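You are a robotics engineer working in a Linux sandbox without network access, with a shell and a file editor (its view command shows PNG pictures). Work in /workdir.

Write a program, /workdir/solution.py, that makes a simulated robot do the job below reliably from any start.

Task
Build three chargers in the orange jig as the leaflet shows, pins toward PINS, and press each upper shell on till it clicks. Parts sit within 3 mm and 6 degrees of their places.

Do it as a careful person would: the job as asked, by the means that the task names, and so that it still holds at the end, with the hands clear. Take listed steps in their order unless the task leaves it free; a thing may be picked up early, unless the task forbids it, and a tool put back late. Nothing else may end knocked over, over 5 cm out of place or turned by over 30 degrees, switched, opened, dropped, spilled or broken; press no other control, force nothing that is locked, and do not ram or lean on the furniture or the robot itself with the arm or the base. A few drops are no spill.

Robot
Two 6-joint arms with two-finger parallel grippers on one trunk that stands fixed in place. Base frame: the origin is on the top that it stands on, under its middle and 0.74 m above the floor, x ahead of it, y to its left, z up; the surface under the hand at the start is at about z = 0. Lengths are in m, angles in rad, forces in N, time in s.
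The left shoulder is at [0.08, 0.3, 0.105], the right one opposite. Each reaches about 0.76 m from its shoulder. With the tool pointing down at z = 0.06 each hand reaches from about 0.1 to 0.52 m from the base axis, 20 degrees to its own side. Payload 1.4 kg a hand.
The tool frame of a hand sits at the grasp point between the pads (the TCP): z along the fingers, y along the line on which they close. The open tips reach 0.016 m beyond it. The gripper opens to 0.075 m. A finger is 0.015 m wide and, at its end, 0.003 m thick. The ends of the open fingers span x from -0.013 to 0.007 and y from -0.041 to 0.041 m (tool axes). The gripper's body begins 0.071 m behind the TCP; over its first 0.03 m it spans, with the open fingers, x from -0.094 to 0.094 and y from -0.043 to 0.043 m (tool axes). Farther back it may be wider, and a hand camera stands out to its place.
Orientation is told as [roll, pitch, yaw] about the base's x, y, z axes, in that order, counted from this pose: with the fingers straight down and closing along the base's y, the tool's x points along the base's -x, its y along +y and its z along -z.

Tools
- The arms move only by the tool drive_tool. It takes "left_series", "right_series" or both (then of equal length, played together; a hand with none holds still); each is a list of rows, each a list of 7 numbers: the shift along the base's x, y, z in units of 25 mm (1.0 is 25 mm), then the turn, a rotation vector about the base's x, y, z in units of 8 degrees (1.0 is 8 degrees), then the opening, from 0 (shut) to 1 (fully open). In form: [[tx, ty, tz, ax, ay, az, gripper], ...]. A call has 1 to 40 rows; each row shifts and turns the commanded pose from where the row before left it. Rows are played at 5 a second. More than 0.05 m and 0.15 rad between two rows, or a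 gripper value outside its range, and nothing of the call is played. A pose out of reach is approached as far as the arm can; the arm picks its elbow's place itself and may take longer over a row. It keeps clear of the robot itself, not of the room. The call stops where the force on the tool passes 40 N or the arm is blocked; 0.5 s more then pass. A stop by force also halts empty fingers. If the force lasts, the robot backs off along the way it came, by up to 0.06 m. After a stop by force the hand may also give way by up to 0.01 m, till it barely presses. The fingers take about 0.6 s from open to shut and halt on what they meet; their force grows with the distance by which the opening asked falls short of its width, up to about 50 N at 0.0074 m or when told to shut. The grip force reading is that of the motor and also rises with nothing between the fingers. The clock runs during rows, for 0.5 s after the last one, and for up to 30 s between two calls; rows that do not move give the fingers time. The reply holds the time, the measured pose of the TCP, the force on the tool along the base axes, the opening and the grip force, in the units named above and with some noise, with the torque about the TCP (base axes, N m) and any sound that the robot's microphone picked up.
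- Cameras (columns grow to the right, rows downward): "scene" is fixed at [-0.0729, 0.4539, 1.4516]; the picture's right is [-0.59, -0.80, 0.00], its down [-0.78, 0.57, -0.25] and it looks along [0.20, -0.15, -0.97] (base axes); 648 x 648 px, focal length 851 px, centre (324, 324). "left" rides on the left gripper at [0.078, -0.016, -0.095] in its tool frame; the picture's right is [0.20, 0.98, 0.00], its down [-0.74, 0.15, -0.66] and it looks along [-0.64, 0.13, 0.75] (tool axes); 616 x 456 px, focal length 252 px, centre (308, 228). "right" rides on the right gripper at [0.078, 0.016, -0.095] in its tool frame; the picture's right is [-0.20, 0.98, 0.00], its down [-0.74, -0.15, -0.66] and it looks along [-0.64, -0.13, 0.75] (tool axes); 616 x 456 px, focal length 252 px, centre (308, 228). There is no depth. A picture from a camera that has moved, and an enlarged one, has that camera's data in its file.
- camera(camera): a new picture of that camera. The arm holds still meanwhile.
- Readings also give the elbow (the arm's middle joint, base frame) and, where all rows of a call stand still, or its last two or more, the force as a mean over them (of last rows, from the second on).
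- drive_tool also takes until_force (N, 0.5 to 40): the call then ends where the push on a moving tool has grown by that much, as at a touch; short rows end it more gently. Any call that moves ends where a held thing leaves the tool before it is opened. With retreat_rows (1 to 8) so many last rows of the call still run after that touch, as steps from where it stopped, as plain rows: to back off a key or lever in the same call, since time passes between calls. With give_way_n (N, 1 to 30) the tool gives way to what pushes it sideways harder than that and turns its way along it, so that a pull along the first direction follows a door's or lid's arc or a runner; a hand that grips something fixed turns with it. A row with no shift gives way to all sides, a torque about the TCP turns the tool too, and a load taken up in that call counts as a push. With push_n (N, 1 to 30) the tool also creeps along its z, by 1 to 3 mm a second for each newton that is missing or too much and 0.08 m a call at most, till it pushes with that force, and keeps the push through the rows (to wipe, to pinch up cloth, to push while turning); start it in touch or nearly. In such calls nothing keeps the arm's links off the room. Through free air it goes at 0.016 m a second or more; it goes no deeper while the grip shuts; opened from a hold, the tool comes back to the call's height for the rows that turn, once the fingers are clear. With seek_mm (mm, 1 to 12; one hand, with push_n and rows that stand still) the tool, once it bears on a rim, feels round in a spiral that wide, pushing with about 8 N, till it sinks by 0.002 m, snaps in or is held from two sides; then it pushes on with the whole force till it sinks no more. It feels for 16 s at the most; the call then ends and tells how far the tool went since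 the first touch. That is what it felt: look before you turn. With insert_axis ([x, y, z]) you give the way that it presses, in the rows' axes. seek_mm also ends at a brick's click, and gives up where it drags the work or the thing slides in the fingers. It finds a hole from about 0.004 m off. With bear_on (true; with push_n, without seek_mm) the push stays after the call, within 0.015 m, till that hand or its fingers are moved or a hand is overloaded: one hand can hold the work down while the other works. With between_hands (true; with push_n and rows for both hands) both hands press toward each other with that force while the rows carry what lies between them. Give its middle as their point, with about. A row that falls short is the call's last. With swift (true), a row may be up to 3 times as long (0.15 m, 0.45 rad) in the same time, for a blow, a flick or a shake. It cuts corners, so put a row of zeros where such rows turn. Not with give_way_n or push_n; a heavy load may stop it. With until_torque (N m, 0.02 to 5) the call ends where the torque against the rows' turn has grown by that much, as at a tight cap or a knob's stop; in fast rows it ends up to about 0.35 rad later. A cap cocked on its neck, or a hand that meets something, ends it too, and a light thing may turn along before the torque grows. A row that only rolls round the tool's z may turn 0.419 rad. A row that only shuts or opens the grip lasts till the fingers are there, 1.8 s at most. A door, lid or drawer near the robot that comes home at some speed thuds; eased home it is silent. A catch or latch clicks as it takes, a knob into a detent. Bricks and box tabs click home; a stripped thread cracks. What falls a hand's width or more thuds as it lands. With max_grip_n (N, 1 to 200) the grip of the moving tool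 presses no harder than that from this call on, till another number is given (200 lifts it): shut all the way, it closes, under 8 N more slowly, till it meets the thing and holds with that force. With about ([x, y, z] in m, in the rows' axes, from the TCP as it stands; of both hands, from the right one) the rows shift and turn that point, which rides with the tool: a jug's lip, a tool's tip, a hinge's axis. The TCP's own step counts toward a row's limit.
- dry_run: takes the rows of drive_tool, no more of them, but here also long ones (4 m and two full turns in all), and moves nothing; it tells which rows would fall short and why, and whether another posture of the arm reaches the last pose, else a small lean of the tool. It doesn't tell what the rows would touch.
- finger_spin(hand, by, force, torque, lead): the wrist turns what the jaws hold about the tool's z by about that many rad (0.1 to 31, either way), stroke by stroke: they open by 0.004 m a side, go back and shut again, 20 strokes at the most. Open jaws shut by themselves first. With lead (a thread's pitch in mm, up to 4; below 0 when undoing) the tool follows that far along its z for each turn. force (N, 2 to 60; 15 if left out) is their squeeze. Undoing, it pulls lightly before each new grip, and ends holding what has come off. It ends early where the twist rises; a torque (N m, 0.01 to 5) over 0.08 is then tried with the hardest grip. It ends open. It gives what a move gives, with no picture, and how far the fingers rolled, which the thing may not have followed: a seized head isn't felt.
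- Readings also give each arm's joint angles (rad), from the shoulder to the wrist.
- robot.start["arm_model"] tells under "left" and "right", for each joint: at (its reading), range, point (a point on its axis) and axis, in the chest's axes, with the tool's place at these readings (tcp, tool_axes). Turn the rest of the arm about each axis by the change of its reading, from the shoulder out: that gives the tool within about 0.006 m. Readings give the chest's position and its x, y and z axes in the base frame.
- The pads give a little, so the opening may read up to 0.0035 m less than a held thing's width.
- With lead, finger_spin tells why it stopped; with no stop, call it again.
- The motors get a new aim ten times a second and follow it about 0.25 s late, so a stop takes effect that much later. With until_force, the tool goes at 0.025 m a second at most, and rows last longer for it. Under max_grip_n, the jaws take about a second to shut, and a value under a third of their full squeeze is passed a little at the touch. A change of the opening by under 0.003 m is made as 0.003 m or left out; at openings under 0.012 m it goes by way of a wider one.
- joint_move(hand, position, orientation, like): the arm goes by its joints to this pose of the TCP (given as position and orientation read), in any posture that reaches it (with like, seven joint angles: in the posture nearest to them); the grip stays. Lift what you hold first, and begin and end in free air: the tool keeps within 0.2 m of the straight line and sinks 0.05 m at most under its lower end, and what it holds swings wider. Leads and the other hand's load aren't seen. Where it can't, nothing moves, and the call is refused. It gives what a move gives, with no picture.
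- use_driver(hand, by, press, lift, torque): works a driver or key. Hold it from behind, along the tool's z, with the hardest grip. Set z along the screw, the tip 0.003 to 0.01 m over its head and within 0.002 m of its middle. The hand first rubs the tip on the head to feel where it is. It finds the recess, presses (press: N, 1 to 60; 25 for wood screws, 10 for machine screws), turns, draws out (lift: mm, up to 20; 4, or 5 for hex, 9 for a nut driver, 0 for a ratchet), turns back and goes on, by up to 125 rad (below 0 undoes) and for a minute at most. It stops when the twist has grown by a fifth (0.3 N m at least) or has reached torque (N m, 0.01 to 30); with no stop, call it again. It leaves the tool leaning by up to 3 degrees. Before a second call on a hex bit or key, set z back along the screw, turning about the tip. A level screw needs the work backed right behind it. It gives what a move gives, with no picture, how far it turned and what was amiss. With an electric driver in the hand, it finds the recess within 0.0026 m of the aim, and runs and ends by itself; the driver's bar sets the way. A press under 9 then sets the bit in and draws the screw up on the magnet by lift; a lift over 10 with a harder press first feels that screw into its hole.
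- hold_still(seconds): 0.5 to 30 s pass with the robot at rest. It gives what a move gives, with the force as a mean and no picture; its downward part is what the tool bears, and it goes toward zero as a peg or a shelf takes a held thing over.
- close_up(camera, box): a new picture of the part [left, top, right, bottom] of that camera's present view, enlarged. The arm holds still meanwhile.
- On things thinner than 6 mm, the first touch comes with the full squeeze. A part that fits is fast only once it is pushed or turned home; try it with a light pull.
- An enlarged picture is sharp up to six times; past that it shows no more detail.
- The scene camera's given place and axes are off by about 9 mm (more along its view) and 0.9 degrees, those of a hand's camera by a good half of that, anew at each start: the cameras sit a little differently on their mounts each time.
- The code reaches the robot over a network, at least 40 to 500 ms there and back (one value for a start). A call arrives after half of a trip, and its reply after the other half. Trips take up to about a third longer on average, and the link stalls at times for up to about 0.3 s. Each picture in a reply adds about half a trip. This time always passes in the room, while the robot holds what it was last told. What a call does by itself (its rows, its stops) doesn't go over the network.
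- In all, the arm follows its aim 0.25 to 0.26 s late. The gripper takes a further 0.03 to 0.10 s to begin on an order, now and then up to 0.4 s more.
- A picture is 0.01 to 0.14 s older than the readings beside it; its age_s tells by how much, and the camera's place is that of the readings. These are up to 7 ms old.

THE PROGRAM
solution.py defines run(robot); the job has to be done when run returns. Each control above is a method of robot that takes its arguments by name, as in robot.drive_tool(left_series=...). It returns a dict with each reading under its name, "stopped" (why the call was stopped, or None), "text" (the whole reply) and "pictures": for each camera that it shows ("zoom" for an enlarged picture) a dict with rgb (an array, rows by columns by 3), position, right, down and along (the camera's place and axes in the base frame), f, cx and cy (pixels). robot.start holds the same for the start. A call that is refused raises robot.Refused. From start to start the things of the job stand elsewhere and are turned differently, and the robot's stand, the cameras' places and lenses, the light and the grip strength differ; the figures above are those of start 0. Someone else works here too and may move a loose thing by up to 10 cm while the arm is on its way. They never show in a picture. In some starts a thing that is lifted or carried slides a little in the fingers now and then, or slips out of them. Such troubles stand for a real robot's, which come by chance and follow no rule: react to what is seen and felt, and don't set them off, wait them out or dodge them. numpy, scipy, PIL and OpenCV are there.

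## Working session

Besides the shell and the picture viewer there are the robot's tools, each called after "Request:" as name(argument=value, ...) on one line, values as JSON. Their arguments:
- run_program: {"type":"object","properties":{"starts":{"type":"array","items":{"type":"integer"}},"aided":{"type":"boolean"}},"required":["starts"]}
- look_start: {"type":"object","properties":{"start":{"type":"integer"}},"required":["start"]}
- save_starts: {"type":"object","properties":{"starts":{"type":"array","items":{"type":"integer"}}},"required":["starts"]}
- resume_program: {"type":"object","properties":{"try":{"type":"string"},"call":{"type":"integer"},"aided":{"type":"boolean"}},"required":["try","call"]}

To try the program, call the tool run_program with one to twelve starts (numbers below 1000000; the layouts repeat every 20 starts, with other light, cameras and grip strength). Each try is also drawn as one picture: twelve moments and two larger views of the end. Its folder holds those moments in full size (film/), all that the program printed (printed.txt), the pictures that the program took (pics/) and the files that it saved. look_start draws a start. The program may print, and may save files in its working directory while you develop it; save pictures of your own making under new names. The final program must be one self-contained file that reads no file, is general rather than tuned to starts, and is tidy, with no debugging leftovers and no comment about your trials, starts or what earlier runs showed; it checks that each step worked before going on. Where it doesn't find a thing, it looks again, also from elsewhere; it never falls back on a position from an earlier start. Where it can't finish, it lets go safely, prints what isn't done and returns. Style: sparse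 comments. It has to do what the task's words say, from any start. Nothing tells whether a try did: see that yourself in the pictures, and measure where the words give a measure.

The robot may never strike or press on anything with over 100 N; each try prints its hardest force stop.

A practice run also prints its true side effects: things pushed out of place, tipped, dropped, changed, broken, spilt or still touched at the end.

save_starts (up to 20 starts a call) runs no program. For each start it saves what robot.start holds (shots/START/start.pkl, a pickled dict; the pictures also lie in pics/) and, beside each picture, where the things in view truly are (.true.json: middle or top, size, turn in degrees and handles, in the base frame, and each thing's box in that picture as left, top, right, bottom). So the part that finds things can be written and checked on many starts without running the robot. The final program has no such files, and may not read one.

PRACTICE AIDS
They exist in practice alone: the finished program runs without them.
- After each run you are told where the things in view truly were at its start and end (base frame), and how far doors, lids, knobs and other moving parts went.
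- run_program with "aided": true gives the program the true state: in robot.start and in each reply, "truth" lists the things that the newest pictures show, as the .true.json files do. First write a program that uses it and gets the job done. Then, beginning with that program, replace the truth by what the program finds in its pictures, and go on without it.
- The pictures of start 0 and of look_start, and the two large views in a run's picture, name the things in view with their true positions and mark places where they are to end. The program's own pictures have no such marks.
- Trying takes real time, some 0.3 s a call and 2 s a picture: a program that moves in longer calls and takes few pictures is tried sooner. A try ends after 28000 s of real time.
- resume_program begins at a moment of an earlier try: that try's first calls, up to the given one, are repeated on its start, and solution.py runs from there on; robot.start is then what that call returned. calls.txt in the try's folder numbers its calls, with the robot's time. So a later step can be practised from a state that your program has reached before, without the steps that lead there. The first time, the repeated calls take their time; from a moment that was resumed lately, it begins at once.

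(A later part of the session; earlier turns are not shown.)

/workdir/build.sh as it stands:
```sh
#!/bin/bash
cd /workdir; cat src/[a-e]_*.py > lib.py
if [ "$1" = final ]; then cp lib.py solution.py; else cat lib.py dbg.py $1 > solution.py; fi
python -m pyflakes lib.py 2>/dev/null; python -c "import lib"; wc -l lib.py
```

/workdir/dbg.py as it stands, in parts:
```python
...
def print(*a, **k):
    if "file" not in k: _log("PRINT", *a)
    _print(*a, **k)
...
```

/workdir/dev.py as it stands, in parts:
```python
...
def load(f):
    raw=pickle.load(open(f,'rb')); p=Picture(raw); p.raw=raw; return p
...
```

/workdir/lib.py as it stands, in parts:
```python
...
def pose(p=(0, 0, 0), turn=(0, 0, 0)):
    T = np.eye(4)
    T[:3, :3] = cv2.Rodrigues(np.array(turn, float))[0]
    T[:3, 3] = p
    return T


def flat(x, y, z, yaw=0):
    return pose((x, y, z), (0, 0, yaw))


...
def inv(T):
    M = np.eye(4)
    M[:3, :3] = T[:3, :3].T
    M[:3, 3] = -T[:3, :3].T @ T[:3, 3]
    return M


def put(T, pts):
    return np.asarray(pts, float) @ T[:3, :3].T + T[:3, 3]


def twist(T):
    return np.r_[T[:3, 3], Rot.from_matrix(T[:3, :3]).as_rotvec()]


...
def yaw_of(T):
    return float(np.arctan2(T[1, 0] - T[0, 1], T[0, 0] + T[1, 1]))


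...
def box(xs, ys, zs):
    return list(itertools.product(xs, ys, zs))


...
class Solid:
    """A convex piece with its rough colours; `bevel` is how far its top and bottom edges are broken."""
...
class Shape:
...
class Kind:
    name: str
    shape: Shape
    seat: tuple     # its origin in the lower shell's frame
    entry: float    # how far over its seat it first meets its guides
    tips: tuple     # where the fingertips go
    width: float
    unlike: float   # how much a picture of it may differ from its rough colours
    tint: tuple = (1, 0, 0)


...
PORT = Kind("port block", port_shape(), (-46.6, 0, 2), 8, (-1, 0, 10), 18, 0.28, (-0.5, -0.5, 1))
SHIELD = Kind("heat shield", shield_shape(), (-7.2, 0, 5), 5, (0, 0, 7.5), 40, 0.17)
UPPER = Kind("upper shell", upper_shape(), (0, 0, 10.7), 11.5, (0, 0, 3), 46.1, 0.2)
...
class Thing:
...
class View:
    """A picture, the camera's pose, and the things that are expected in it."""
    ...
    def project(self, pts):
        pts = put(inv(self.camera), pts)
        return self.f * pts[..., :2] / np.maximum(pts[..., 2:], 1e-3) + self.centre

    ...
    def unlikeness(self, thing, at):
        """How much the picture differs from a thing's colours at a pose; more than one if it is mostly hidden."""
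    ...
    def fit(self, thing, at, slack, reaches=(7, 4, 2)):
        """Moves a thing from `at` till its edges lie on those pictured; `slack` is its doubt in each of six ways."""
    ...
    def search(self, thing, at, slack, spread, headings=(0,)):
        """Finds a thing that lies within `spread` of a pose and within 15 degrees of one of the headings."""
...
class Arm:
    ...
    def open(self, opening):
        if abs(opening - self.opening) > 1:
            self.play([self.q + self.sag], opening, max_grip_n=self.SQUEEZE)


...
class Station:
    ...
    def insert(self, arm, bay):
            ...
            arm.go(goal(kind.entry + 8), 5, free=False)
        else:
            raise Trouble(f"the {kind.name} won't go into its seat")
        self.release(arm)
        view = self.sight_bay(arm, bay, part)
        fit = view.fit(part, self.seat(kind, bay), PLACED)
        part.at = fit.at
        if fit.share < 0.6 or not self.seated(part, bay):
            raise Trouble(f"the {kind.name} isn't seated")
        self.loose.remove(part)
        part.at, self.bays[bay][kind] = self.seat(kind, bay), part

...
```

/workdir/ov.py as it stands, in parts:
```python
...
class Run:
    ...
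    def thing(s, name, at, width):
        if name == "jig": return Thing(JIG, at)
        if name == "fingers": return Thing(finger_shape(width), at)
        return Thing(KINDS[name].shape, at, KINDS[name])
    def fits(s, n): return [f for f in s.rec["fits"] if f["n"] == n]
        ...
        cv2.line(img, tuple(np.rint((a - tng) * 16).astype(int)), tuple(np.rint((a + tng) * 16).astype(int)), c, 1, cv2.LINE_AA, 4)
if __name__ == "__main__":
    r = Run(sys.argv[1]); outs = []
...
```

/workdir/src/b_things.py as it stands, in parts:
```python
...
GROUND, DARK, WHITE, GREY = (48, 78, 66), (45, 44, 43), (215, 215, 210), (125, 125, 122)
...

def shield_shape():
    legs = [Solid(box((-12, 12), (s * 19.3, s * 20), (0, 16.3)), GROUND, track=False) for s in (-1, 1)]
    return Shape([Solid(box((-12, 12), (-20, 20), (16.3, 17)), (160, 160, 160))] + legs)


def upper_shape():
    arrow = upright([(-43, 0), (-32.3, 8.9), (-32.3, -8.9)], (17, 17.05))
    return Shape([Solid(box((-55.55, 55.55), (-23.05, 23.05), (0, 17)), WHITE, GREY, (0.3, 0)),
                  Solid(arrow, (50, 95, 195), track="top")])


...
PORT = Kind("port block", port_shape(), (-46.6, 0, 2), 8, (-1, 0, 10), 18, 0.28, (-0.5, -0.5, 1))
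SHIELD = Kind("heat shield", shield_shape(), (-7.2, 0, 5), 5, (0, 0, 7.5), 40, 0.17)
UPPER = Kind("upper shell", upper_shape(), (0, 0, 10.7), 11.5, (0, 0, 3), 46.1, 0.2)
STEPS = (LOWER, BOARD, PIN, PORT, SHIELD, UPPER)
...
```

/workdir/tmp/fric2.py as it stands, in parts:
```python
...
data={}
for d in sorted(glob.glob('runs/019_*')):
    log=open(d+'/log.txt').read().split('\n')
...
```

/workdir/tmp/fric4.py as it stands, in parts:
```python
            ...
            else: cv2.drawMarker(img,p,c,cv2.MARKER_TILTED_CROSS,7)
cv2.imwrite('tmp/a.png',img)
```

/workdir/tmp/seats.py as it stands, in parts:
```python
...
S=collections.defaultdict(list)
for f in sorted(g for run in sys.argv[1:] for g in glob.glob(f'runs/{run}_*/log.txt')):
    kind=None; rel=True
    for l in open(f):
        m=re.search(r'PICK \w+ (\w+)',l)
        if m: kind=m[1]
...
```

```bash
cd /workdir; python - <<'E'
import json,glob
seen=set()
for f in glob.glob('shots/0/pics/*.true.json')+glob.glob('shots/0/*.true.json'):
    j=json.load(open(f)); j=j if isinstance(j,list) else j.get('things',j)
    for t in j:
        if t['name'] not in seen: seen.add(t['name']); print({k:v for k,v in t.items() if k not in('box','handles')})
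E
cat > tmp/shield.py <<'E'
import sys,re; sys.path.insert(0,'.')
from ov import *
import os
if not os.path.exists('tmp/shield.pkl'):
    items=[]
    for d in sorted(glob.glob('runs/019_*')):
        r=Run(d); log=open(d+'/log.txt').read().split('\n'); rel=True; kind=None; ns={}
        for l in log:
            m=re.search(r'PICK \w+ (\w+)',l)
            if m: kind=m[1]
            if 'INSERT' in l: rel=False
            if 'RELEASE' in l: rel=True
            if "isn't seated" in l: break
            if kind=='heat' and 'SEATED' in l and (rel or 'True' in l): ns[int(l.split()[0])]='after' if rel else 'seated'
            elif kind=='heat' and ' bay ' in l and 'grip' in l: ns.setdefault(int(l.split()[0]),'held')
            elif kind=='heat' and re.search(r'(best|fit) #\d+ heat',l): ns.setdefault(int(l.split()[0]),'loose' if 'best' in l else 'picked')
        for n,how in ns.items():
            fs=[f for f in r.fits(n) if f['name']=='heat shield']; sh=[f for f in r.fits(n) if f['name']=='lower shell']
            f=fs[0] if how=='loose' else fs[-1]; raw=r.raw(n)
            if raw['f']<300: continue
            if sh and how in('picked','loose'): how='held'
            items.append((d[14:],n,how,f,raw,sh[0]['at'] if sh else None))
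    pickle.dump(items,open('tmp/shield.pkl','wb'))
items=pickle.load(open('tmp/shield.pkl','rb'))
import collections; print(collections.Counter(i[2] for i in items))
def setup(item,shape):
    d,n,how,f,raw,sh=item; t=Thing(shape,f['at'],SHIELD)
    return View(raw,f['camera'],[Run.thing(None,a,b,f['width']) for a,b in f['things']]+[t]),t
if __name__=='__main__':
    outs=[]; S=250
    for how in ('loose','picked','held','after'):
        sel=[i for i in items if i[2]==how]; sel=sel[::max(1,len(sel)//6)][:6]
        for it in sel:
            v,t=setup(it,SHIELD.shape); uv=v.project(put(t.at,t.shape.pts)); c=(uv.min(0)+uv.max(0))/2; h=np.ptp(uv,axis=0).max()/2*1.1+6; k=S/(2*h)
            img=cv2.getRectSubPix(cv2.resize(it[4]['rgb'],None,fx=k,fy=k,interpolation=cv2.INTER_CUBIC),(S,S),tuple(map(float,c*k))); cv2.putText(img,f'{it[0]}:{it[1]}',(3,14),0,0.45,(255,255,0)); outs.append(img)
    Image.fromarray(np.vstack([np.hstack(outs[i:i+6]) for i in range(0,24,6)])).save('tmp/a.png')
E
python tmp/shield.py
```

```text
{'name': 'lower shell', 'centre': [0.164, 0.524, 0.009], 'size': [0.046, 0.111, 0.01], 'yaw': -107.0, 'tilt': 0, 'foot_top_z': [0.004, 0.014]}
{'name': 'charger board', 'centre': [0.277, 0.491, 0.013], 'size': [0.04, 0.076, 0.018], 'yaw': -107.0, 'tilt': 0, 'foot_top_z': [0.004, 0.022]}
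{'name': 'pin block', 'centre': [0.378, 0.016, 0.014], 'size': [0.032, 0.031, 0.02], 'yaw': -88.0, 'tilt': 0, 'foot_top_z': [0.004, 0.024]}
{'name': 'port block', 'centre': [0.345, 0.471, 0.014], 'size': [0.018, 0.014, 0.02], 'yaw': -107.0, 'tilt': 0, 'foot_top_z': [0.004, 0.024]}
{'name': 'heat shield', 'centre': [0.444, 0.018, 0.013], 'size': [0.04, 0.024, 0.017], 'yaw': -88.0, 'tilt': 0, 'foot_top_z': [0.004, 0.021]}
{'name': 'upper shell', 'centre': [0.274, 0.012, 0.013], 'size': [0.046, 0.111, 0.017], 'yaw': -88.0, 'tilt': 0, 'foot_top_z': [0.004, 0.021]}
Counter({'held': 92, 'loose': 52, 'picked': 43, 'seated': 25, 'after': 24})
```

View /workdir/tmp/a.png

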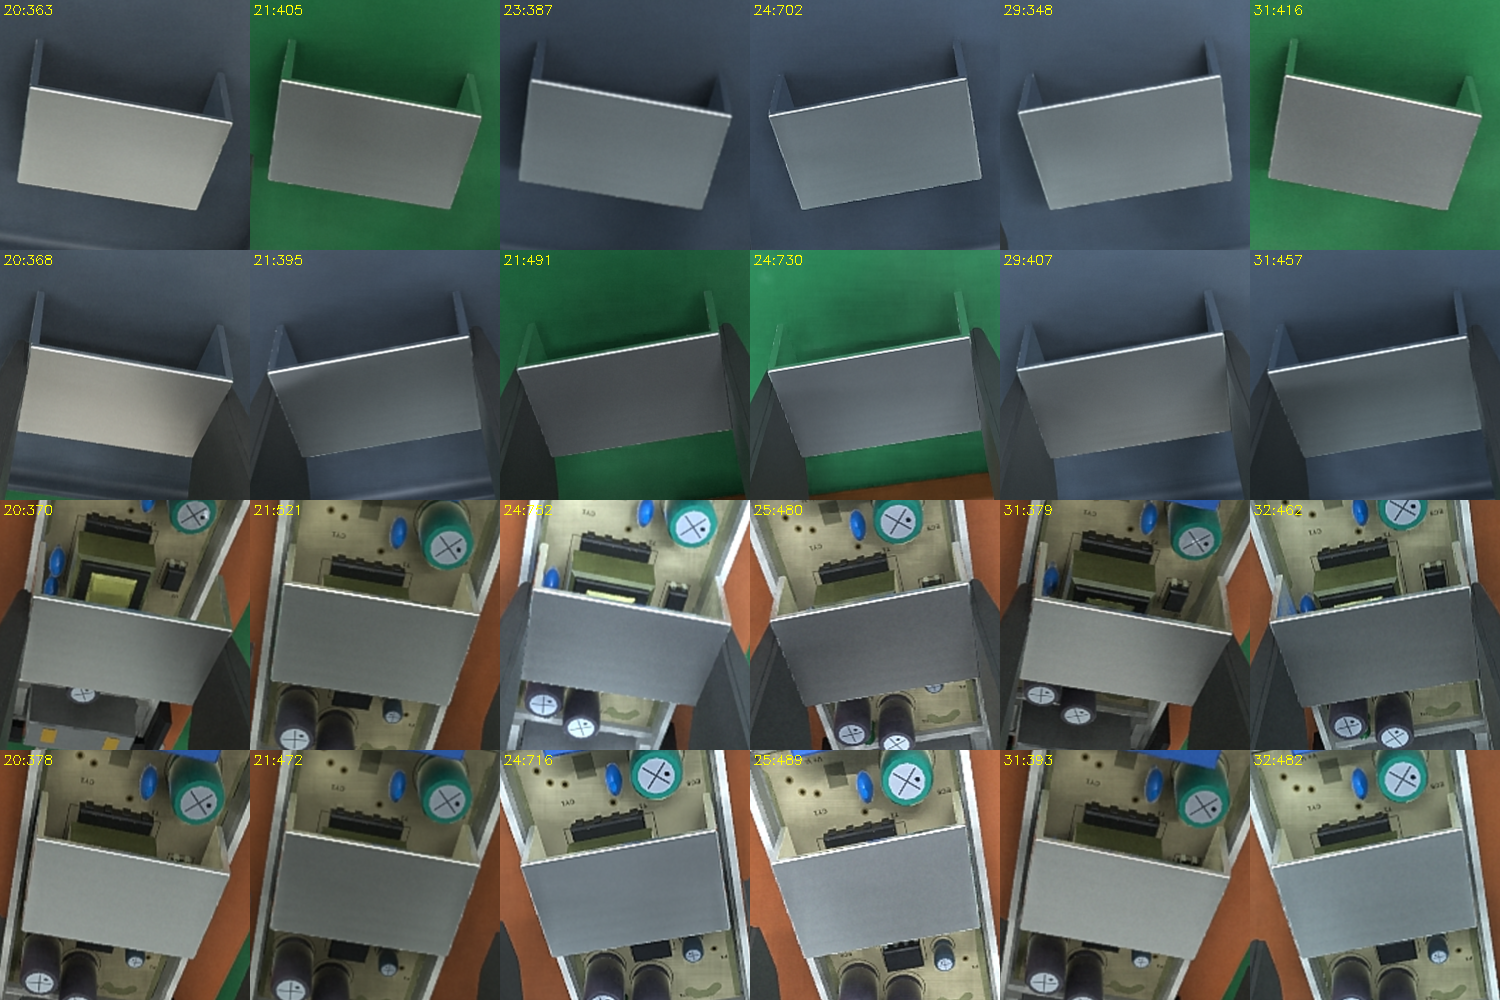

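```bash
cd /workdir; cat > tmp/shield2.py <<'E'
import sys; sys.path.insert(0,'tmp')
from shield import *
def model(top=160,side=GROUND,z0=16,track='top',bevel=(0,0),hx=12,hy=20,z1=17):
    legs=[Solid(box((-hx,hx),(s*(hy-1.2),s*hy),(0,z0)),GROUND,track=False) for s in (-1,1)]
    return Shape([Solid(box((-hx,hx),(-hy,hy),(z0,z1)),(top,)*3,side,bevel,track)]+legs)
V={'cur':SHIELD.shape,'old':model(),'old130':model(130),'old bev':model(140,bevel=(0.3,0)),'small':model(140,hx=11.85,hy=19.85),'z0':model(140,z0=15.5,hx=11.85,hy=19.85)}
P=lambda v:'/'.join(f'{x:.2f}' for x in np.percentile(v,(0,15,50,85,100)))
Q=lambda v:'/'.join(f'{x:.1f}' for x in np.percentile(v,(0,15,50,85,100)))
for name in sys.argv[1:] or V:
    shape=V[name]; print('==',name)
    for how in ('loose','picked','held','seated','after'):
        sh=[];dz=[];dx=[];cs=[];un=[]
        for it in items:
            if it[2]!=how: continue
            v,t=setup(it,shape); at=t.at
            if how in('seated','after'):
                seat=it[5]@pose((-7.2,0,5.1)); ray=(at-v.camera)[:3,3]; top=at[:3,3]+ray*(seat[2,3]-at[2,3])/ray[2]; at=flat(*top,yaw_of(at))
                c=v.fit(t,at,(1.5,1,0.1,0.003,0.003,0.02),(5,3,2)); cs.append(c.share); dx.append(twist(inv(seat)@c.at)[0]); at=c.at
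            f=v.fit(t,at,FIRM if how in('picked','held','seated') else PLACED if how=='after' else RESTING,(4,2))
            sh.append(f.share); dz.append((f.at-at)[2,3]); un.append(v.unlikeness(t,f.at))
        print(f'{how:7} share',P(sh),'dz',Q(dz),'unlike',P(un),*(('| fixed z: share',P(cs),'x',Q(dx)) if cs else ()))
E
python tmp/shield2.py
```

```text
Counter({'held': 92, 'loose': 52, 'picked': 43, 'seated': 25, 'after': 24})
== cur
loose   share 0.36/1.00/1.00/1.00/1.00 dz -0.7/-0.1/-0.0/0.0/0.4 unlike 0.06/0.08/0.09/0.10/0.15
picked  share 0.75/0.83/0.93/1.00/1.00 dz -0.1/-0.1/-0.0/0.0/0.2 unlike 0.11/0.14/0.15/0.17/0.18
held    share 0.50/0.61/0.72/0.78/0.87 dz -0.5/-0.1/0.0/0.1/1.8 unlike 0.16/0.20/0.22/0.24/0.25
seated  share 0.60/0.65/0.70/0.76/0.78 dz -1.2/-1.1/-0.9/-0.6/0.0 unlike 0.18/0.22/0.23/0.25/0.26 | fixed z: share 0.54/0.58/0.65/0.70/0.76 x -2.7/-1.4/-0.4/0.2/1.8
after   share 0.65/0.67/0.70/0.75/0.80 dz -0.9/-0.8/1.0/2.0/2.8 unlike 0.11/0.15/0.16/0.17/0.18 | fixed z: share 0.53/0.56/0.68/0.73/0.78 x -3.2/-1.7/-0.5/0.1/0.6
== old
loose   share 0.48/1.00/1.00/1.00/1.00 dz -1.5/0.0/0.1/0.2/0.5 unlike 0.06/0.09/0.10/0.12/0.18
picked  share 0.94/0.97/0.99/1.00/1.00 dz -0.1/0.0/0.1/0.2/0.2 unlike 0.11/0.15/0.17/0.19/0.21
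held    share 0.50/0.69/0.80/0.86/0.91 dz -0.2/0.0/0.1/0.2/1.9 unlike 0.17/0.23/0.25/0.27/0.28
seated  share 0.67/0.73/0.77/0.81/0.86 dz -1.2/-1.0/-0.8/-0.5/0.1 unlike 0.20/0.26/0.26/0.28/0.29 | fixed z: share 0.62/0.68/0.73/0.77/0.79 x -2.9/-1.6/-0.5/0.1/1.7
after   share 0.64/0.69/0.73/0.79/0.81 dz -0.9/-0.7/1.1/2.0/2.8 unlike 0.12/0.17/0.18/0.19/0.20 | fixed z: share 0.50/0.59/0.71/0.77/0.82 x -3.3/-1.9/-0.7/-0.0/0.5
== old130
loose   share 0.48/1.00/1.00/1.00/1.00 dz -1.5/0.0/0.1/0.2/0.5 unlike 0.07/0.08/0.09/0.11/0.20
picked  share 0.95/0.98/0.99/1.00/1.00 dz -0.1/0.0/0.1/0.2/0.2 unlike 0.12/0.13/0.14/0.16/0.17
held    share 0.49/0.65/0.78/0.85/0.92 dz -0.7/-0.0/0.1/0.2/1.9 unlike 0.16/0.20/0.22/0.23/0.23
seated  share 0.67/0.72/0.74/0.79/0.82 dz -1.2/-1.1/-0.8/-0.5/0.1 unlike 0.18/0.22/0.23/0.24/0.24 | fixed z: share 0.61/0.66/0.71/0.75/0.77 x -2.9/-1.6/-0.5/0.1/1.7
after   share 0.60/0.65/0.72/0.75/0.79 dz -0.1/0.2/1.4/2.1/2.9 unlike 0.11/0.15/0.16/0.17/0.19 | fixed z: share 0.52/0.55/0.63/0.73/0.75 x -3.4/-1.9/-0.8/0.0/0.5
== old bev
loose   share 0.48/1.00/1.00/1.00/1.00 dz -0.4/0.3/0.4/0.5/0.5 unlike 0.08/0.09/0.10/0.11/0.18
picked  share 0.95/0.98/0.99/1.00/1.00 dz 0.2/0.3/0.4/0.5/0.5 unlike 0.12/0.14/0.15/0.17/0.18
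held    share 0.52/0.64/0.79/0.86/0.92 dz -0.5/0.2/0.3/0.4/2.2 unlike 0.16/0.21/0.23/0.24/0.25
seated  share 0.66/0.73/0.76/0.80/0.82 dz -0.9/-0.8/-0.6/-0.3/0.3 unlike 0.19/0.23/0.24/0.25/0.26 | fixed z: share 0.58/0.68/0.75/0.77/0.83 x -2.7/-1.4/-0.3/0.3/1.8
after   share 0.60/0.65/0.71/0.76/0.80 dz -0.0/0.2/1.6/2.3/3.1 unlike 0.12/0.16/0.17/0.18/0.19 | fixed z: share 0.51/0.54/0.64/0.69/0.78 x -3.2/-1.7/-0.6/0.2/0.7
== small
loose   share 0.49/1.00/1.00/1.00/1.00 dz 0.0/1.0/1.1/1.2/1.5 unlike 0.08/0.08/0.09/0.11/0.18
picked  share 0.95/0.98/0.99/1.00/1.00 dz 0.5/0.7/0.8/0.9/1.0 unlike 0.12/0.14/0.15/0.17/0.18
held    share 0.47/0.65/0.78/0.86/0.90 dz -0.1/0.5/0.7/0.8/1.0 unlike 0.16/0.21/0.23/0.24/0.25
seated  share 0.68/0.74/0.77/0.82/0.85 dz -0.5/-0.5/-0.2/-0.0/0.7 unlike 0.19/0.23/0.24/0.25/0.26 | fixed z: share 0.59/0.71/0.76/0.80/0.82 x -2.9/-1.6/-0.6/0.0/1.5
after   share 0.53/0.63/0.69/0.74/0.78 dz 0.2/0.4/1.7/2.4/3.1 unlike 0.11/0.16/0.17/0.17/0.19 | fixed z: share 0.50/0.54/0.59/0.66/0.71 x -3.1/-1.8/-0.7/0.1/0.5
== z0
loose   share 0.49/1.00/1.00/1.00/1.00 dz 0.0/1.0/1.1/1.2/1.5 unlike 0.08/0.08/0.09/0.11/0.18
picked  share 0.95/0.98/0.99/1.00/1.00 dz 0.5/0.7/0.8/0.9/1.0 unlike 0.12/0.14/0.15/0.17/0.19
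held    share 0.47/0.73/0.84/0.89/0.97 dz -0.1/0.6/0.7/0.9/1.0 unlike 0.16/0.21/0.23/0.24/0.25
seated  share 0.68/0.75/0.81/0.86/0.88 dz -0.5/-0.5/-0.2/-0.0/0.7 unlike 0.18/0.24/0.25/0.26/0.26 | fixed z: share 0.67/0.73/0.77/0.85/0.89 x -2.9/-1.6/-0.6/-0.0/1.5
after   share 0.53/0.63/0.70/0.75/0.90 dz 0.1/0.4/1.7/2.4/3.1 unlike 0.11/0.16/0.17/0.18/0.19 | fixed z: share 0.50/0.54/0.59/0.70/0.79 x -3.1/-1.8/-0.8/0.1/0.5
```

```bash
cd /workdir; grep -E "jig|FIND|mount" runs/019_start39/log.txt | head -12 | cut -c1-130; grep -h "best #.* jig" runs/019_*/log.txt | awk '$1<30{print $1,$6}' | tr '\n' ';'; python ov.py 019_start39 $(grep "best #.* jig" runs/019_start39/log.txt | awk '$1<30{print $1}' | uniq | tail -2)
```

```text
   6     10 mount 77.1 -16.0 -91.8 -595 -492 1301
  13     25 mount 76.8 20.5 -91.8 -502 -645 1689
  14     29 FIND_JIG
  17     37     best #17 jig 0.35/210 at [355.1  546.16  -0.96] d -5.4 -15.3 -13.0 46 -4 -46
  17     38     best #17 jig 0.36/205 at [329.54 553.63  10.96] d 1.3 10.5 -1.0 -72 11 3093
  20     49     best #20 jig 0.92/219 at [307.02 -44.87  11.67] d -21.0 -16.9 -0.3 1 -38 -11
  20     50     best #20 jig 0.76/212 at [312.76 -44.96  11.86] d -15.2 -17.0 -0.1 -63 -5 3130
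  23     66     best #23 jig 0.46/214 at [296.05 -40.99  16.58] d -32.0 -13.0 4.6 -51 2 -81
  45    156     fit #45 jig 0.03/208 at [328.98 -29.04  12.23] d 1.0 -1.0 0.2 -14 -13 14
  45    157     best #45 jig 0.02/207 at [330.   -19.67  10.01] d 2.0 8.3 -2.0 -6 5 -245
  45    157 PRINT the jig isn't where it was; trying again
  62    245     fit #62 jig 0.01/201 at [332.02 -28.16   7.14] d 4.0 -0.2 -4.9 2 13 18
17 0.90/228;17 0.81/217;20 0.97/80;17 0.96/299;17 0.82/285;20 0.98/92;17 0.96/295;17 0.82/286;20 0.98/58;17 0.93/226;17 0.79/212;20 0.98/183;17 0.96/216;17 0.78/204;20 0.94/182;17 0.96/217;17 0.80/209;20 0.97/209;17 0.94/218;17 0.85/215;20 0.96/78;17 0.36/211;17 0.32/227;20 0.95/210;20 0.82/199;23 0.96/163;17 0.90/226;17 0.78/214;20 0.98/120;17 0.92/246;17 0.81/240;20 0.99/102;17 0.36/204;17 0.31/179;23 0.98/208;23 0.81/201;26 0.97/213;17 0.35/210;17 0.36/205;20 0.92/219;20 0.76/212;23 0.46/214;
```

View /workdir/tmp/ov.png

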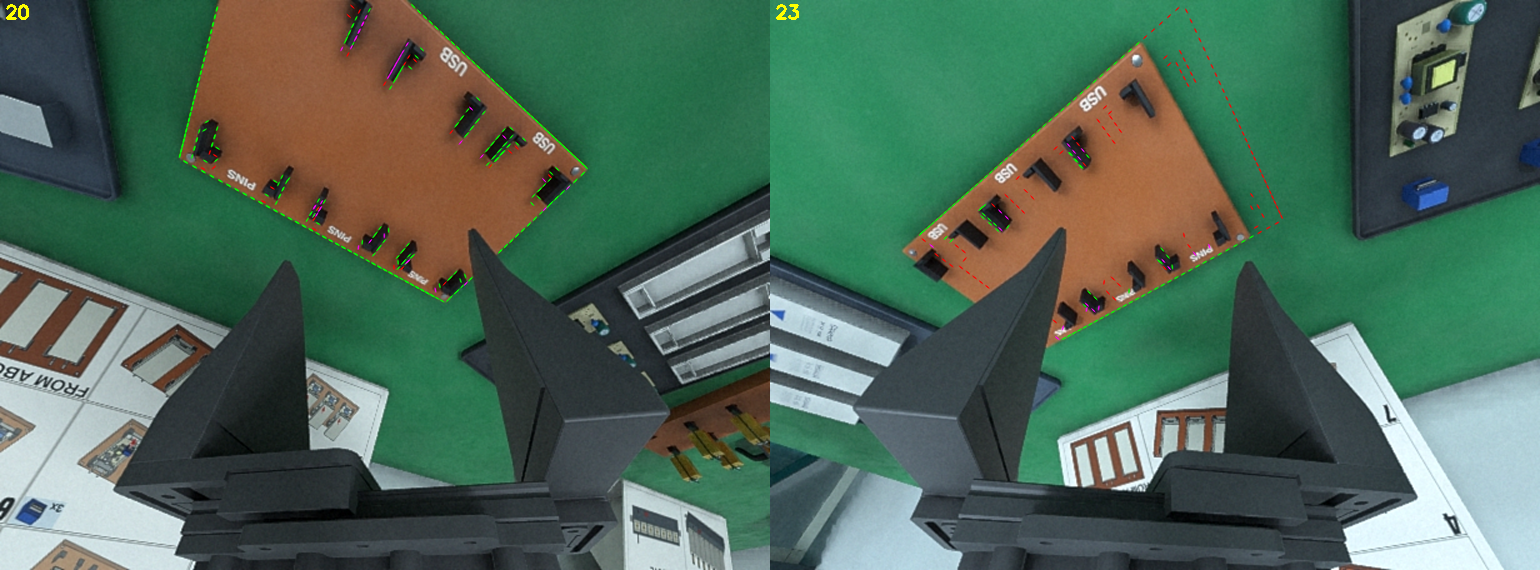

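```bash
cd /workdir; python - <<'E'
import re
s=open('src/b_things.py').read()
a=s.index('def shield_shape'); b=s.index('def upper_shape')
s=s[:a]+'''def shield_shape():
    legs = [Solid(box((-11.85, 11.85), (s * 18.6, s * 19.85), (0, 15.5)), GROUND, track=False) for s in (-1, 1)]
    return Shape([Solid(box((-11.85, 11.85), (-19.85, 19.85), (15.5, 17)), (140, 140, 140), GROUND, track="top")] + legs)


'''+s[b:]
s=s.replace('(-7.2, 0, 5), 5, (0, 0, 7.5), 40, 0.17','(-7.2, 0, 5.1), 5, (0, 0, 7.5), 40, 0.18')
open('src/b_things.py','w').write(s)
E
./build.sh; cat > tmp/onseat.py <<'E'
import sys,re,collections; sys.path.insert(0,'.')
from ov import *
R=collections.defaultdict(list)
for d in sorted(glob.glob('runs/019_*')):
    r=Run(d); rel=True; jig=None
    for l in open(d+'/log.txt'):
        m=re.search(r'PICK \w+ (\w+)',l)
        if m: kind=[k for k in STEPS if k.name.startswith(m[1])][0]
        m=re.search(r'INSERT \w+ (\d)',l)
        if m: rel=False; bay=int(m[1])
        if 'RELEASE' in l: rel=True
        if "isn't seated" in l: break
        if 'SEATED' in l and (rel or 'True' in l):
            n=int(l.split()[0]); f=[f for f in r.fits(n) if f['name']==kind.name][-1]; v,t=r.setup(f)
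            off=np.array(l.split()[-6:],float); seat=f['at']@inv(pose(off[:3],off[3:]/1e3))
            if kind is SHIELD: seat=seat@flat(0,0,0.1)
            if rel: at=last
            else:
                mid=put(f['at'],kind.shape.centre*[1,1,2]); ray=mid-v.camera[:3,3]; h=seat[2,3]+kind.shape.size[2]
                at=flat(*(mid+ray*(h-mid[2])/ray[2]),yaw_of(f['at']))@pose(-kind.shape.centre*[1,1,2])
            c=v.fit(t,at,(1.5,1,0.1,0.003,0.003,0.02),(5,3,2)); last=c.at
            R[kind.name,'after' if rel else 'held'].append(np.r_[c.share,twist(inv(seat)@c.at)[[0,1,5]]*[1,1,1e3],v.unlikeness(t,c.at)/kind.unlike])
for k,v in R.items():
    v=np.array(v); print(f'{k[0]:12}{k[1]:6}{len(v):3}',' | '.join(' '.join(f'{x:.{p}f}' for x in np.percentile(v[:,i],(0,15,50,85,100))) for i,p in enumerate((2,1,1,0,1))))
E
python tmp/onseat.py
```

```text
1141 lib.py
lower shell held   33 0.70 0.77 0.81 0.87 0.89 | -0.0 0.1 0.4 0.5 0.6 | -0.5 -0.3 -0.0 0.1 0.4 | -5 -2 -1 2 3 | 0.7 0.7 0.7 0.8 0.8
lower shell after  33 0.84 0.90 0.93 0.97 0.98 | -0.1 0.1 0.3 0.5 0.6 | -0.5 -0.3 -0.1 0.1 0.3 | -5 -3 -1 1 5 | 0.5 0.6 0.6 0.7 0.8
board       held   32 0.62 0.73 0.84 0.95 1.00 | -0.6 -0.4 -0.1 0.1 1.0 | -0.7 -0.6 -0.4 0.1 0.4 | -8 -2 2 4 21 | 0.6 0.6 0.7 0.7 0.7
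board       after  32 0.68 0.80 0.88 0.97 1.00 | -0.8 -0.2 -0.1 0.2 1.2 | -0.7 -0.6 -0.4 0.1 0.5 | -5 -1 3 5 9 | 0.5 0.5 0.6 0.6 0.6
pin block   held   30 0.67 0.81 0.87 0.90 0.95 | -0.6 -0.1 0.6 1.2 1.7 | -0.4 -0.2 0.1 0.4 0.7 | -7 -3 1 4 10 | 0.7 0.7 0.9 1.0 1.3
pin block   after  30 0.65 0.72 0.79 0.85 0.90 | -0.5 -0.1 0.5 1.1 1.3 | -0.5 -0.3 0.1 0.4 0.6 | -8 -3 2 7 13 | 0.5 0.5 0.6 0.7 1.0
port block  held   30 0.76 0.84 0.90 0.96 1.00 | -0.6 -0.2 0.1 0.5 0.9 | -0.7 -0.4 -0.1 0.3 0.5 | -16 -6 -0 6 20 | 0.6 0.7 0.9 0.9 1.0
port block  after  30 0.84 0.89 0.92 0.95 0.97 | -0.6 -0.3 0.3 0.4 0.6 | -0.5 -0.3 0.0 0.4 0.6 | -16 -10 -6 7 19 | 0.4 0.4 0.5 0.5 0.7
heat shield held   25 0.66 0.71 0.77 0.86 0.89 | -2.9 -1.6 -0.5 -0.1 1.7 | -1.0 -0.7 -0.1 0.3 0.8 | -11 -5 -1 5 11 | 1.1 1.3 1.4 1.4 1.5
heat shield after  24 0.47 0.56 0.61 0.69 0.81 | -3.3 -1.9 -0.7 0.2 0.5 | -1.8 -0.8 -0.1 0.4 1.2 | -44 -18 -5 9 19 | 0.6 0.9 1.0 1.0 1.1
upper shell held   11 0.59 0.93 0.99 0.99 0.99 | -0.5 -0.3 -0.2 0.2 0.3 | -0.7 -0.4 -0.0 0.2 0.3 | -7 -2 0 3 4 | 0.9 1.0 1.0 1.1 1.1
upper shell after  11 0.99 0.99 0.99 1.00 1.00 | -0.3 -0.3 -0.0 0.1 0.3 | -0.6 -0.5 0.1 0.2 0.3 | -4 -2 -1 4 5 | 0.6 0.6 0.7 0.7 0.8
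```

```bash
cd /workdir && cat build.sh && cat src/a_geometry.py src/b_things.py
```

```text
#!/bin/bash
cd /workdir; cat src/[a-e]_*.py > lib.py
if [ "$1" = final ]; then cp lib.py solution.py; else cat lib.py dbg.py $1 > solution.py; fi
python -m pyflakes lib.py 2>/dev/null; python -c "import lib"; wc -l lib.py
"""Builds three chargers in the jig, steering each part by the hand's camera.

Lengths are in mm and poses are 4 x 4 matrices. A part's frame has its origin under its middle and x toward PINS.
"""
import itertools
from dataclasses import dataclass

import cv2
import numpy as np
from scipy.optimize import linear_sum_assignment
from scipy.spatial import ConvexHull
from scipy.spatial.transform import Rotation as Rot


class Trouble(Exception):
    """A step didn't work out."""


class Replan(Exception):
    """A part lies otherwise than was planned for."""


# ---------------------------------------------------------------- geometry

def pose(p=(0, 0, 0), turn=(0, 0, 0)):
    T = np.eye(4)
    T[:3, :3] = cv2.Rodrigues(np.array(turn, float))[0]
    T[:3, 3] = p
    return T


def flat(x, y, z, yaw=0):
    return pose((x, y, z), (0, 0, yaw))


def frame(metres, axes):
    return pose(np.array(metres) * 1000, Rot.from_matrix(np.transpose(axes)).as_rotvec())


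def inv(T):
    M = np.eye(4)
    M[:3, :3] = T[:3, :3].T
    M[:3, 3] = -T[:3, :3].T @ T[:3, 3]
    return M


def put(T, pts):
    return np.asarray(pts, float) @ T[:3, :3].T + T[:3, 3]


def twist(T):
    return np.r_[T[:3, 3], Rot.from_matrix(T[:3, :3]).as_rotvec()]


def shift_between(A, B):
    """The shift and the turn, along the base's axes, that take A to B."""
    return np.r_[B[:3, 3] - A[:3, 3], twist(B @ inv(A))[3:]]


def raised(T, height):
    return flat(0, 0, height) @ T


def yaw_of(T):
    return float(np.arctan2(T[1, 0] - T[0, 1], T[0, 0] + T[1, 1]))


def apart(A, B):
    return float(np.linalg.norm((A - B)[:2, 3]))


def unit(v):
    return v / (np.linalg.norm(v, axis=-1, keepdims=True) + 1e-12)


def box(xs, ys, zs):
    return list(itertools.product(xs, ys, zs))


def span(half, step):
    return step * np.arange(-(half // step), half // step + 1)


def slopes(f, size):
    """The derivatives of f at zero, one column for each of its numbers."""
    return np.column_stack([(f(1e-4 * d) - f(-1e-4 * d)) / 2e-4 for d in np.eye(size)])


class Solid:
    """A convex piece with its rough colours; `bevel` is how far its top and bottom edges are broken."""

    def __init__(self, pts, top, side=None, bevel=(0, 0), track=True):
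        pts = np.array(pts, float)
        hull = ConvexHull(pts)
        self.pts = pts[hull.vertices]
        self.planes = hull.equations[np.unique(hull.equations.round(4) + 0.0, axis=0, return_index=True)[1]]
        up = np.clip(self.planes[:, 2:3], 0, 1)
        self.colours = up * np.array(top) + (1 - up) * np.array(side or top)
        on = np.abs(self.pts @ self.planes[:, :3].T + self.planes[:, 3]) < 0.01
        self.edges = []
        for a, b in itertools.combinations(range(len(self.planes)), 2):
            ends = self.pts[on[:, a] & on[:, b]]
            lean = self.planes[a, 2] + self.planes[b, 2]
            if len(ends) == 2 and (lean > 0.9 if track == "top" else track):
                broken = bevel[0] if lean > 0.9 else bevel[1] if lean < -0.9 else 0
                self.edges.append(np.r_[ends[0], ends[1], self.planes[a, :3], self.planes[b, :3], broken])


class Shape:
    def __init__(self, solids):
        self.solids = solids
        self.pts = np.vstack([s.pts for s in solids])
        self.edges = np.array([e for s in solids for e in s.edges])
        self.centre = (self.pts.min(0) + self.pts.max(0)) / 2
        self.size = np.ptp(self.pts, axis=0)
        self.balls = np.array([np.r_[s.pts.mean(0), np.linalg.norm(s.pts - s.pts.mean(0), axis=1).max()]
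                               for s in solids])

    def cast(self, eye, rays):
        """Depth and colour of what each unit ray hits first."""
        depth, colour = np.full(len(rays), np.inf), np.zeros((len(rays), 3))
        to = self.balls[:, :3] - eye
        near = (to ** 2).sum(1) - np.maximum(rays @ to.T, 0) ** 2 < self.balls[:, 3] ** 2
        for k in np.flatnonzero(near.any(0)):
            solid, i = self.solids[k], np.flatnonzero(near[:, k])
            slope = rays[i] @ solid.planes[:, :3].T
            slope[np.abs(slope) < 1e-9] = 1e-9
            t = -(solid.planes[:, :3] @ eye + solid.planes[:, 3]) / slope
            enter = np.where(slope < 0, t, -np.inf)
            first = enter.max(1)
            hit = (first < np.where(slope > 0, t, np.inf).min(1)) & (first > 0) & (first < depth[i])
            depth[i[hit]], colour[i[hit]] = first[hit], solid.colours[enter.argmax(1)[hit]]
        return depth, colour


# ---------------------------------------------------------------- the things

GROUND, DARK, WHITE, GREY = (48, 78, 66), (45, 44, 43), (215, 215, 210), (125, 125, 122)
TRAY_FLOOR, JIG_TOP, BAYS = 4, 12, (78, 0, -78)
FINGERTIP = 16
FINGERS_DOWN = pose(turn=(0, np.pi, 0))


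def ring(u, v, radius):
    return [(u + radius * np.cos(a), v + radius * np.sin(a)) for a in (np.arange(10) + 0.5) * np.pi / 5]


def upright(outline, heights):
    return [(x, y, z) for x, y in outline for z in heights]


def jig_shape():
    solids = [Solid(box((-72, 77.8), (-117.9, 117.9), (-JIG_TOP, 0)), (200, 100, 50), (120, 60, 30), (1, 1))]
    post = [(0, 0), (4, 0), (4, 15.8), (1.6, 15.8), (0, 12.8)]
    for bay, sx, sy in box(BAYS, (-1, 1), (-1, 1)):
        for pts in ([(sx * x, bay + sy * (23.5 + u), z) for u, z in post for x in (40, 60)],
                    [(sx * (56 + u), bay + sy * y, z) for u, z in post for y in (16.5, 23.5)]):
            solids.append(Solid(pts, (40, 40, 42), (25, 25, 27)))
    return Shape(solids)


def lower_shape():
    wall, height = (WHITE, GREY, (0.2, 0.2)), (0, 10)
    solids = [Solid(box((-53.5, 53.5), (-21.3, 21.3), (0, 2)), GREY, track=False),
              Solid(box((-36, 36), (-16, 16), (2, 2.1)), (185, 185, 182), track=False)]
    for s in (-1, 1):
        solids += [Solid(box((-55.6, 55.6), (s * 21.3, s * 23.15), height), *wall),
                   Solid(box((s * 53.2, s * 55.6), (-21.3, 21.3), height), *wall),
                   Solid(box((40.3, 53.2), (s * 16.2, s * 21.3), height), WHITE, GREY, track="top"),
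                   Solid(box((-53.2, -40.3), (s * 10, s * 21.3), height), WHITE, GREY, track="top"),
                   Solid(box((s * 38.8, s * 40.3), (-21.3, 21.3), (0, 7.8)), WHITE, GREY, track=False)]
    return Shape(solids)


def board_shape():
    blue, metal = (40, 110, 210), (165, 170, 185)
    cans = [(-31.15, 9.75, 15, 3.45, (30, 120, 105)), (26.6, -2.35, 17.6, 3.3, (60, 50, 65)),
            (20.4, -12.85, 17.8, 3.3, (60, 50, 65))]
    marked = [(box((-38, 38), (-20, 20), (0, 1.6)), (205, 190, 125), (90, 85, 50)),
              (box((-15.3, -0.65), (-11.25, 5.05), (14.8, 15.8)), DARK),
              (box((-12.9, -2.5), (-8.4, 2.3), (15.8, 16)), (240, 230, 110)),
              (box((12.6, 18.8), (-4.75, 4.75), (1.6, 4.9)), DARK),
              (box((-10, -3.6), (11.6, 16.3), (1.6, 4.9)), DARK)]
    marked += [(upright(ring(x, y, 1.03 * r), (z - 0.05, z)), metal) for x, y, z, r, _ in cans]
    plain = [(box((-16.3, 0), (-12, 5.8), (1.6, 14.8)), (110, 110, 55)), (box((-20, 4), (-10.7, 4.7), (1.6, 4)), DARK),
             (box((-11, 2.5), (-17.3, -14.5), (1.6, 9.5)), blue), (box((-32.5, -26.5), (-1, 2), (1.6, 9)), blue),
             (upright(ring(15.1, 9.7, 2.3), (1.6, 10.7)), (60, 70, 80))]
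    plain += [(upright(ring(x, y, r + 1.4), (1.6, z - 0.05)), colour) for x, y, z, r, colour in cans]
    return Shape([Solid(*piece, track="top") for piece in marked] + [Solid(*piece, track=False) for piece in plain])


def pin_shape():
    solids = [Solid(box((-5.8, 5.8), (-16, 16), (0, 20)), (125, 125, 132), (80, 78, 78), (0.5, 1.2))]
    for s in (-1, 1):
        solids += [Solid(box((-4, 2.07), (s * 7.43, s * 11.54), (20, 20.2)), (130, 95, 30)),
                   Solid([(x, y, z) for y, z in ring(s * 9.5, 12, 1.7) for x in (5.8, 24.5)], (135, 135, 135))]
    return Shape(solids)


def port_shape():
    return Shape([Solid(box((-5.8, 5.8), (-9, 9), (0, 19.9)), (55, 105, 185), (28, 58, 120), (0.5, 1.2)),
                  Solid(box((-8.3, -5.8), (-6.94, 6.94), (7.9, 13.5)), (130, 135, 150), (20, 20, 20), track=False),
                  Solid(box((-8.35, -8), (-5.8, 5.8), (9.7, 13.5)), (135, 135, 135), track=False)])


def shield_shape():
    legs = [Solid(box((-11.85, 11.85), (s * 18.6, s * 19.85), (0, 15.5)), GROUND, track=False) for s in (-1, 1)]
    return Shape([Solid(box((-11.85, 11.85), (-19.85, 19.85), (15.5, 17)), (140, 140, 140), GROUND, track="top")] + legs)


def upper_shape():
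    arrow = upright([(-43, 0), (-32.3, 8.9), (-32.3, -8.9)], (17, 17.05))
    return Shape([Solid(box((-55.55, 55.55), (-23.05, 23.05), (0, 17)), WHITE, GREY, (0.3, 0)),
                  Solid(arrow, (50, 95, 195), track="top")])


def finger_shape(opening):
    levels = [(FINGERTIP, (7, -4.8), (0, 2.95)), (-9, (6.5, -26.5), (0.5, 7.4)), (-48, (6.8, -59.4), (3.2, 22.9))]
    solids = [Solid(box((-60, 12), (-opening / 2 - 28, opening / 2 + 28), (-100, -48)), DARK, track=False)]
    for s in (-1, 1):
        cuts = [box(xs, [s * (opening / 2 + y) for y in ys], [z]) for z, xs, ys in levels]
        solids += [Solid(cuts[0] + cuts[1], DARK), Solid(cuts[1] + cuts[2], DARK)]
    return Shape(solids)


@dataclass(eq=False)
class Kind:
    name: str
    shape: Shape
    seat: tuple     # its origin in the lower shell's frame
    entry: float    # how far over its seat it first meets its guides
    tips: tuple     # where the fingertips go
    width: float
    unlike: float   # how much a picture of it may differ from its rough colours
    tint: tuple = (1, 0, 0)


LOWER = Kind("lower shell", lower_shape(), (0, 0, 0), 15.8, (0, 0, 2), 46.3, 0.26)
BOARD = Kind("board", board_shape(), (0, 0, 3.5), 6.5, (-7, -3, 11.6), 17.8, 0.34)
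PIN = Kind("pin block", pin_shape(), (46.6, 0, 2), 8, (-1, 0, 10), 32, 0.21)
PORT = Kind("port block", port_shape(), (-46.6, 0, 2), 8, (-1, 0, 10), 18, 0.28, (-0.5, -0.5, 1))
SHIELD = Kind("heat shield", shield_shape(), (-7.2, 0, 5.1), 5, (0, 0, 7.5), 40, 0.18)
UPPER = Kind("upper shell", upper_shape(), (0, 0, 10.7), 11.5, (0, 0, 3), 46.1, 0.2)
STEPS = (LOWER, BOARD, PIN, PORT, SHIELD, UPPER)


@dataclass(eq=False)
class Thing:
    shape: Shape
    at: np.ndarray
    kind: Kind = None
```

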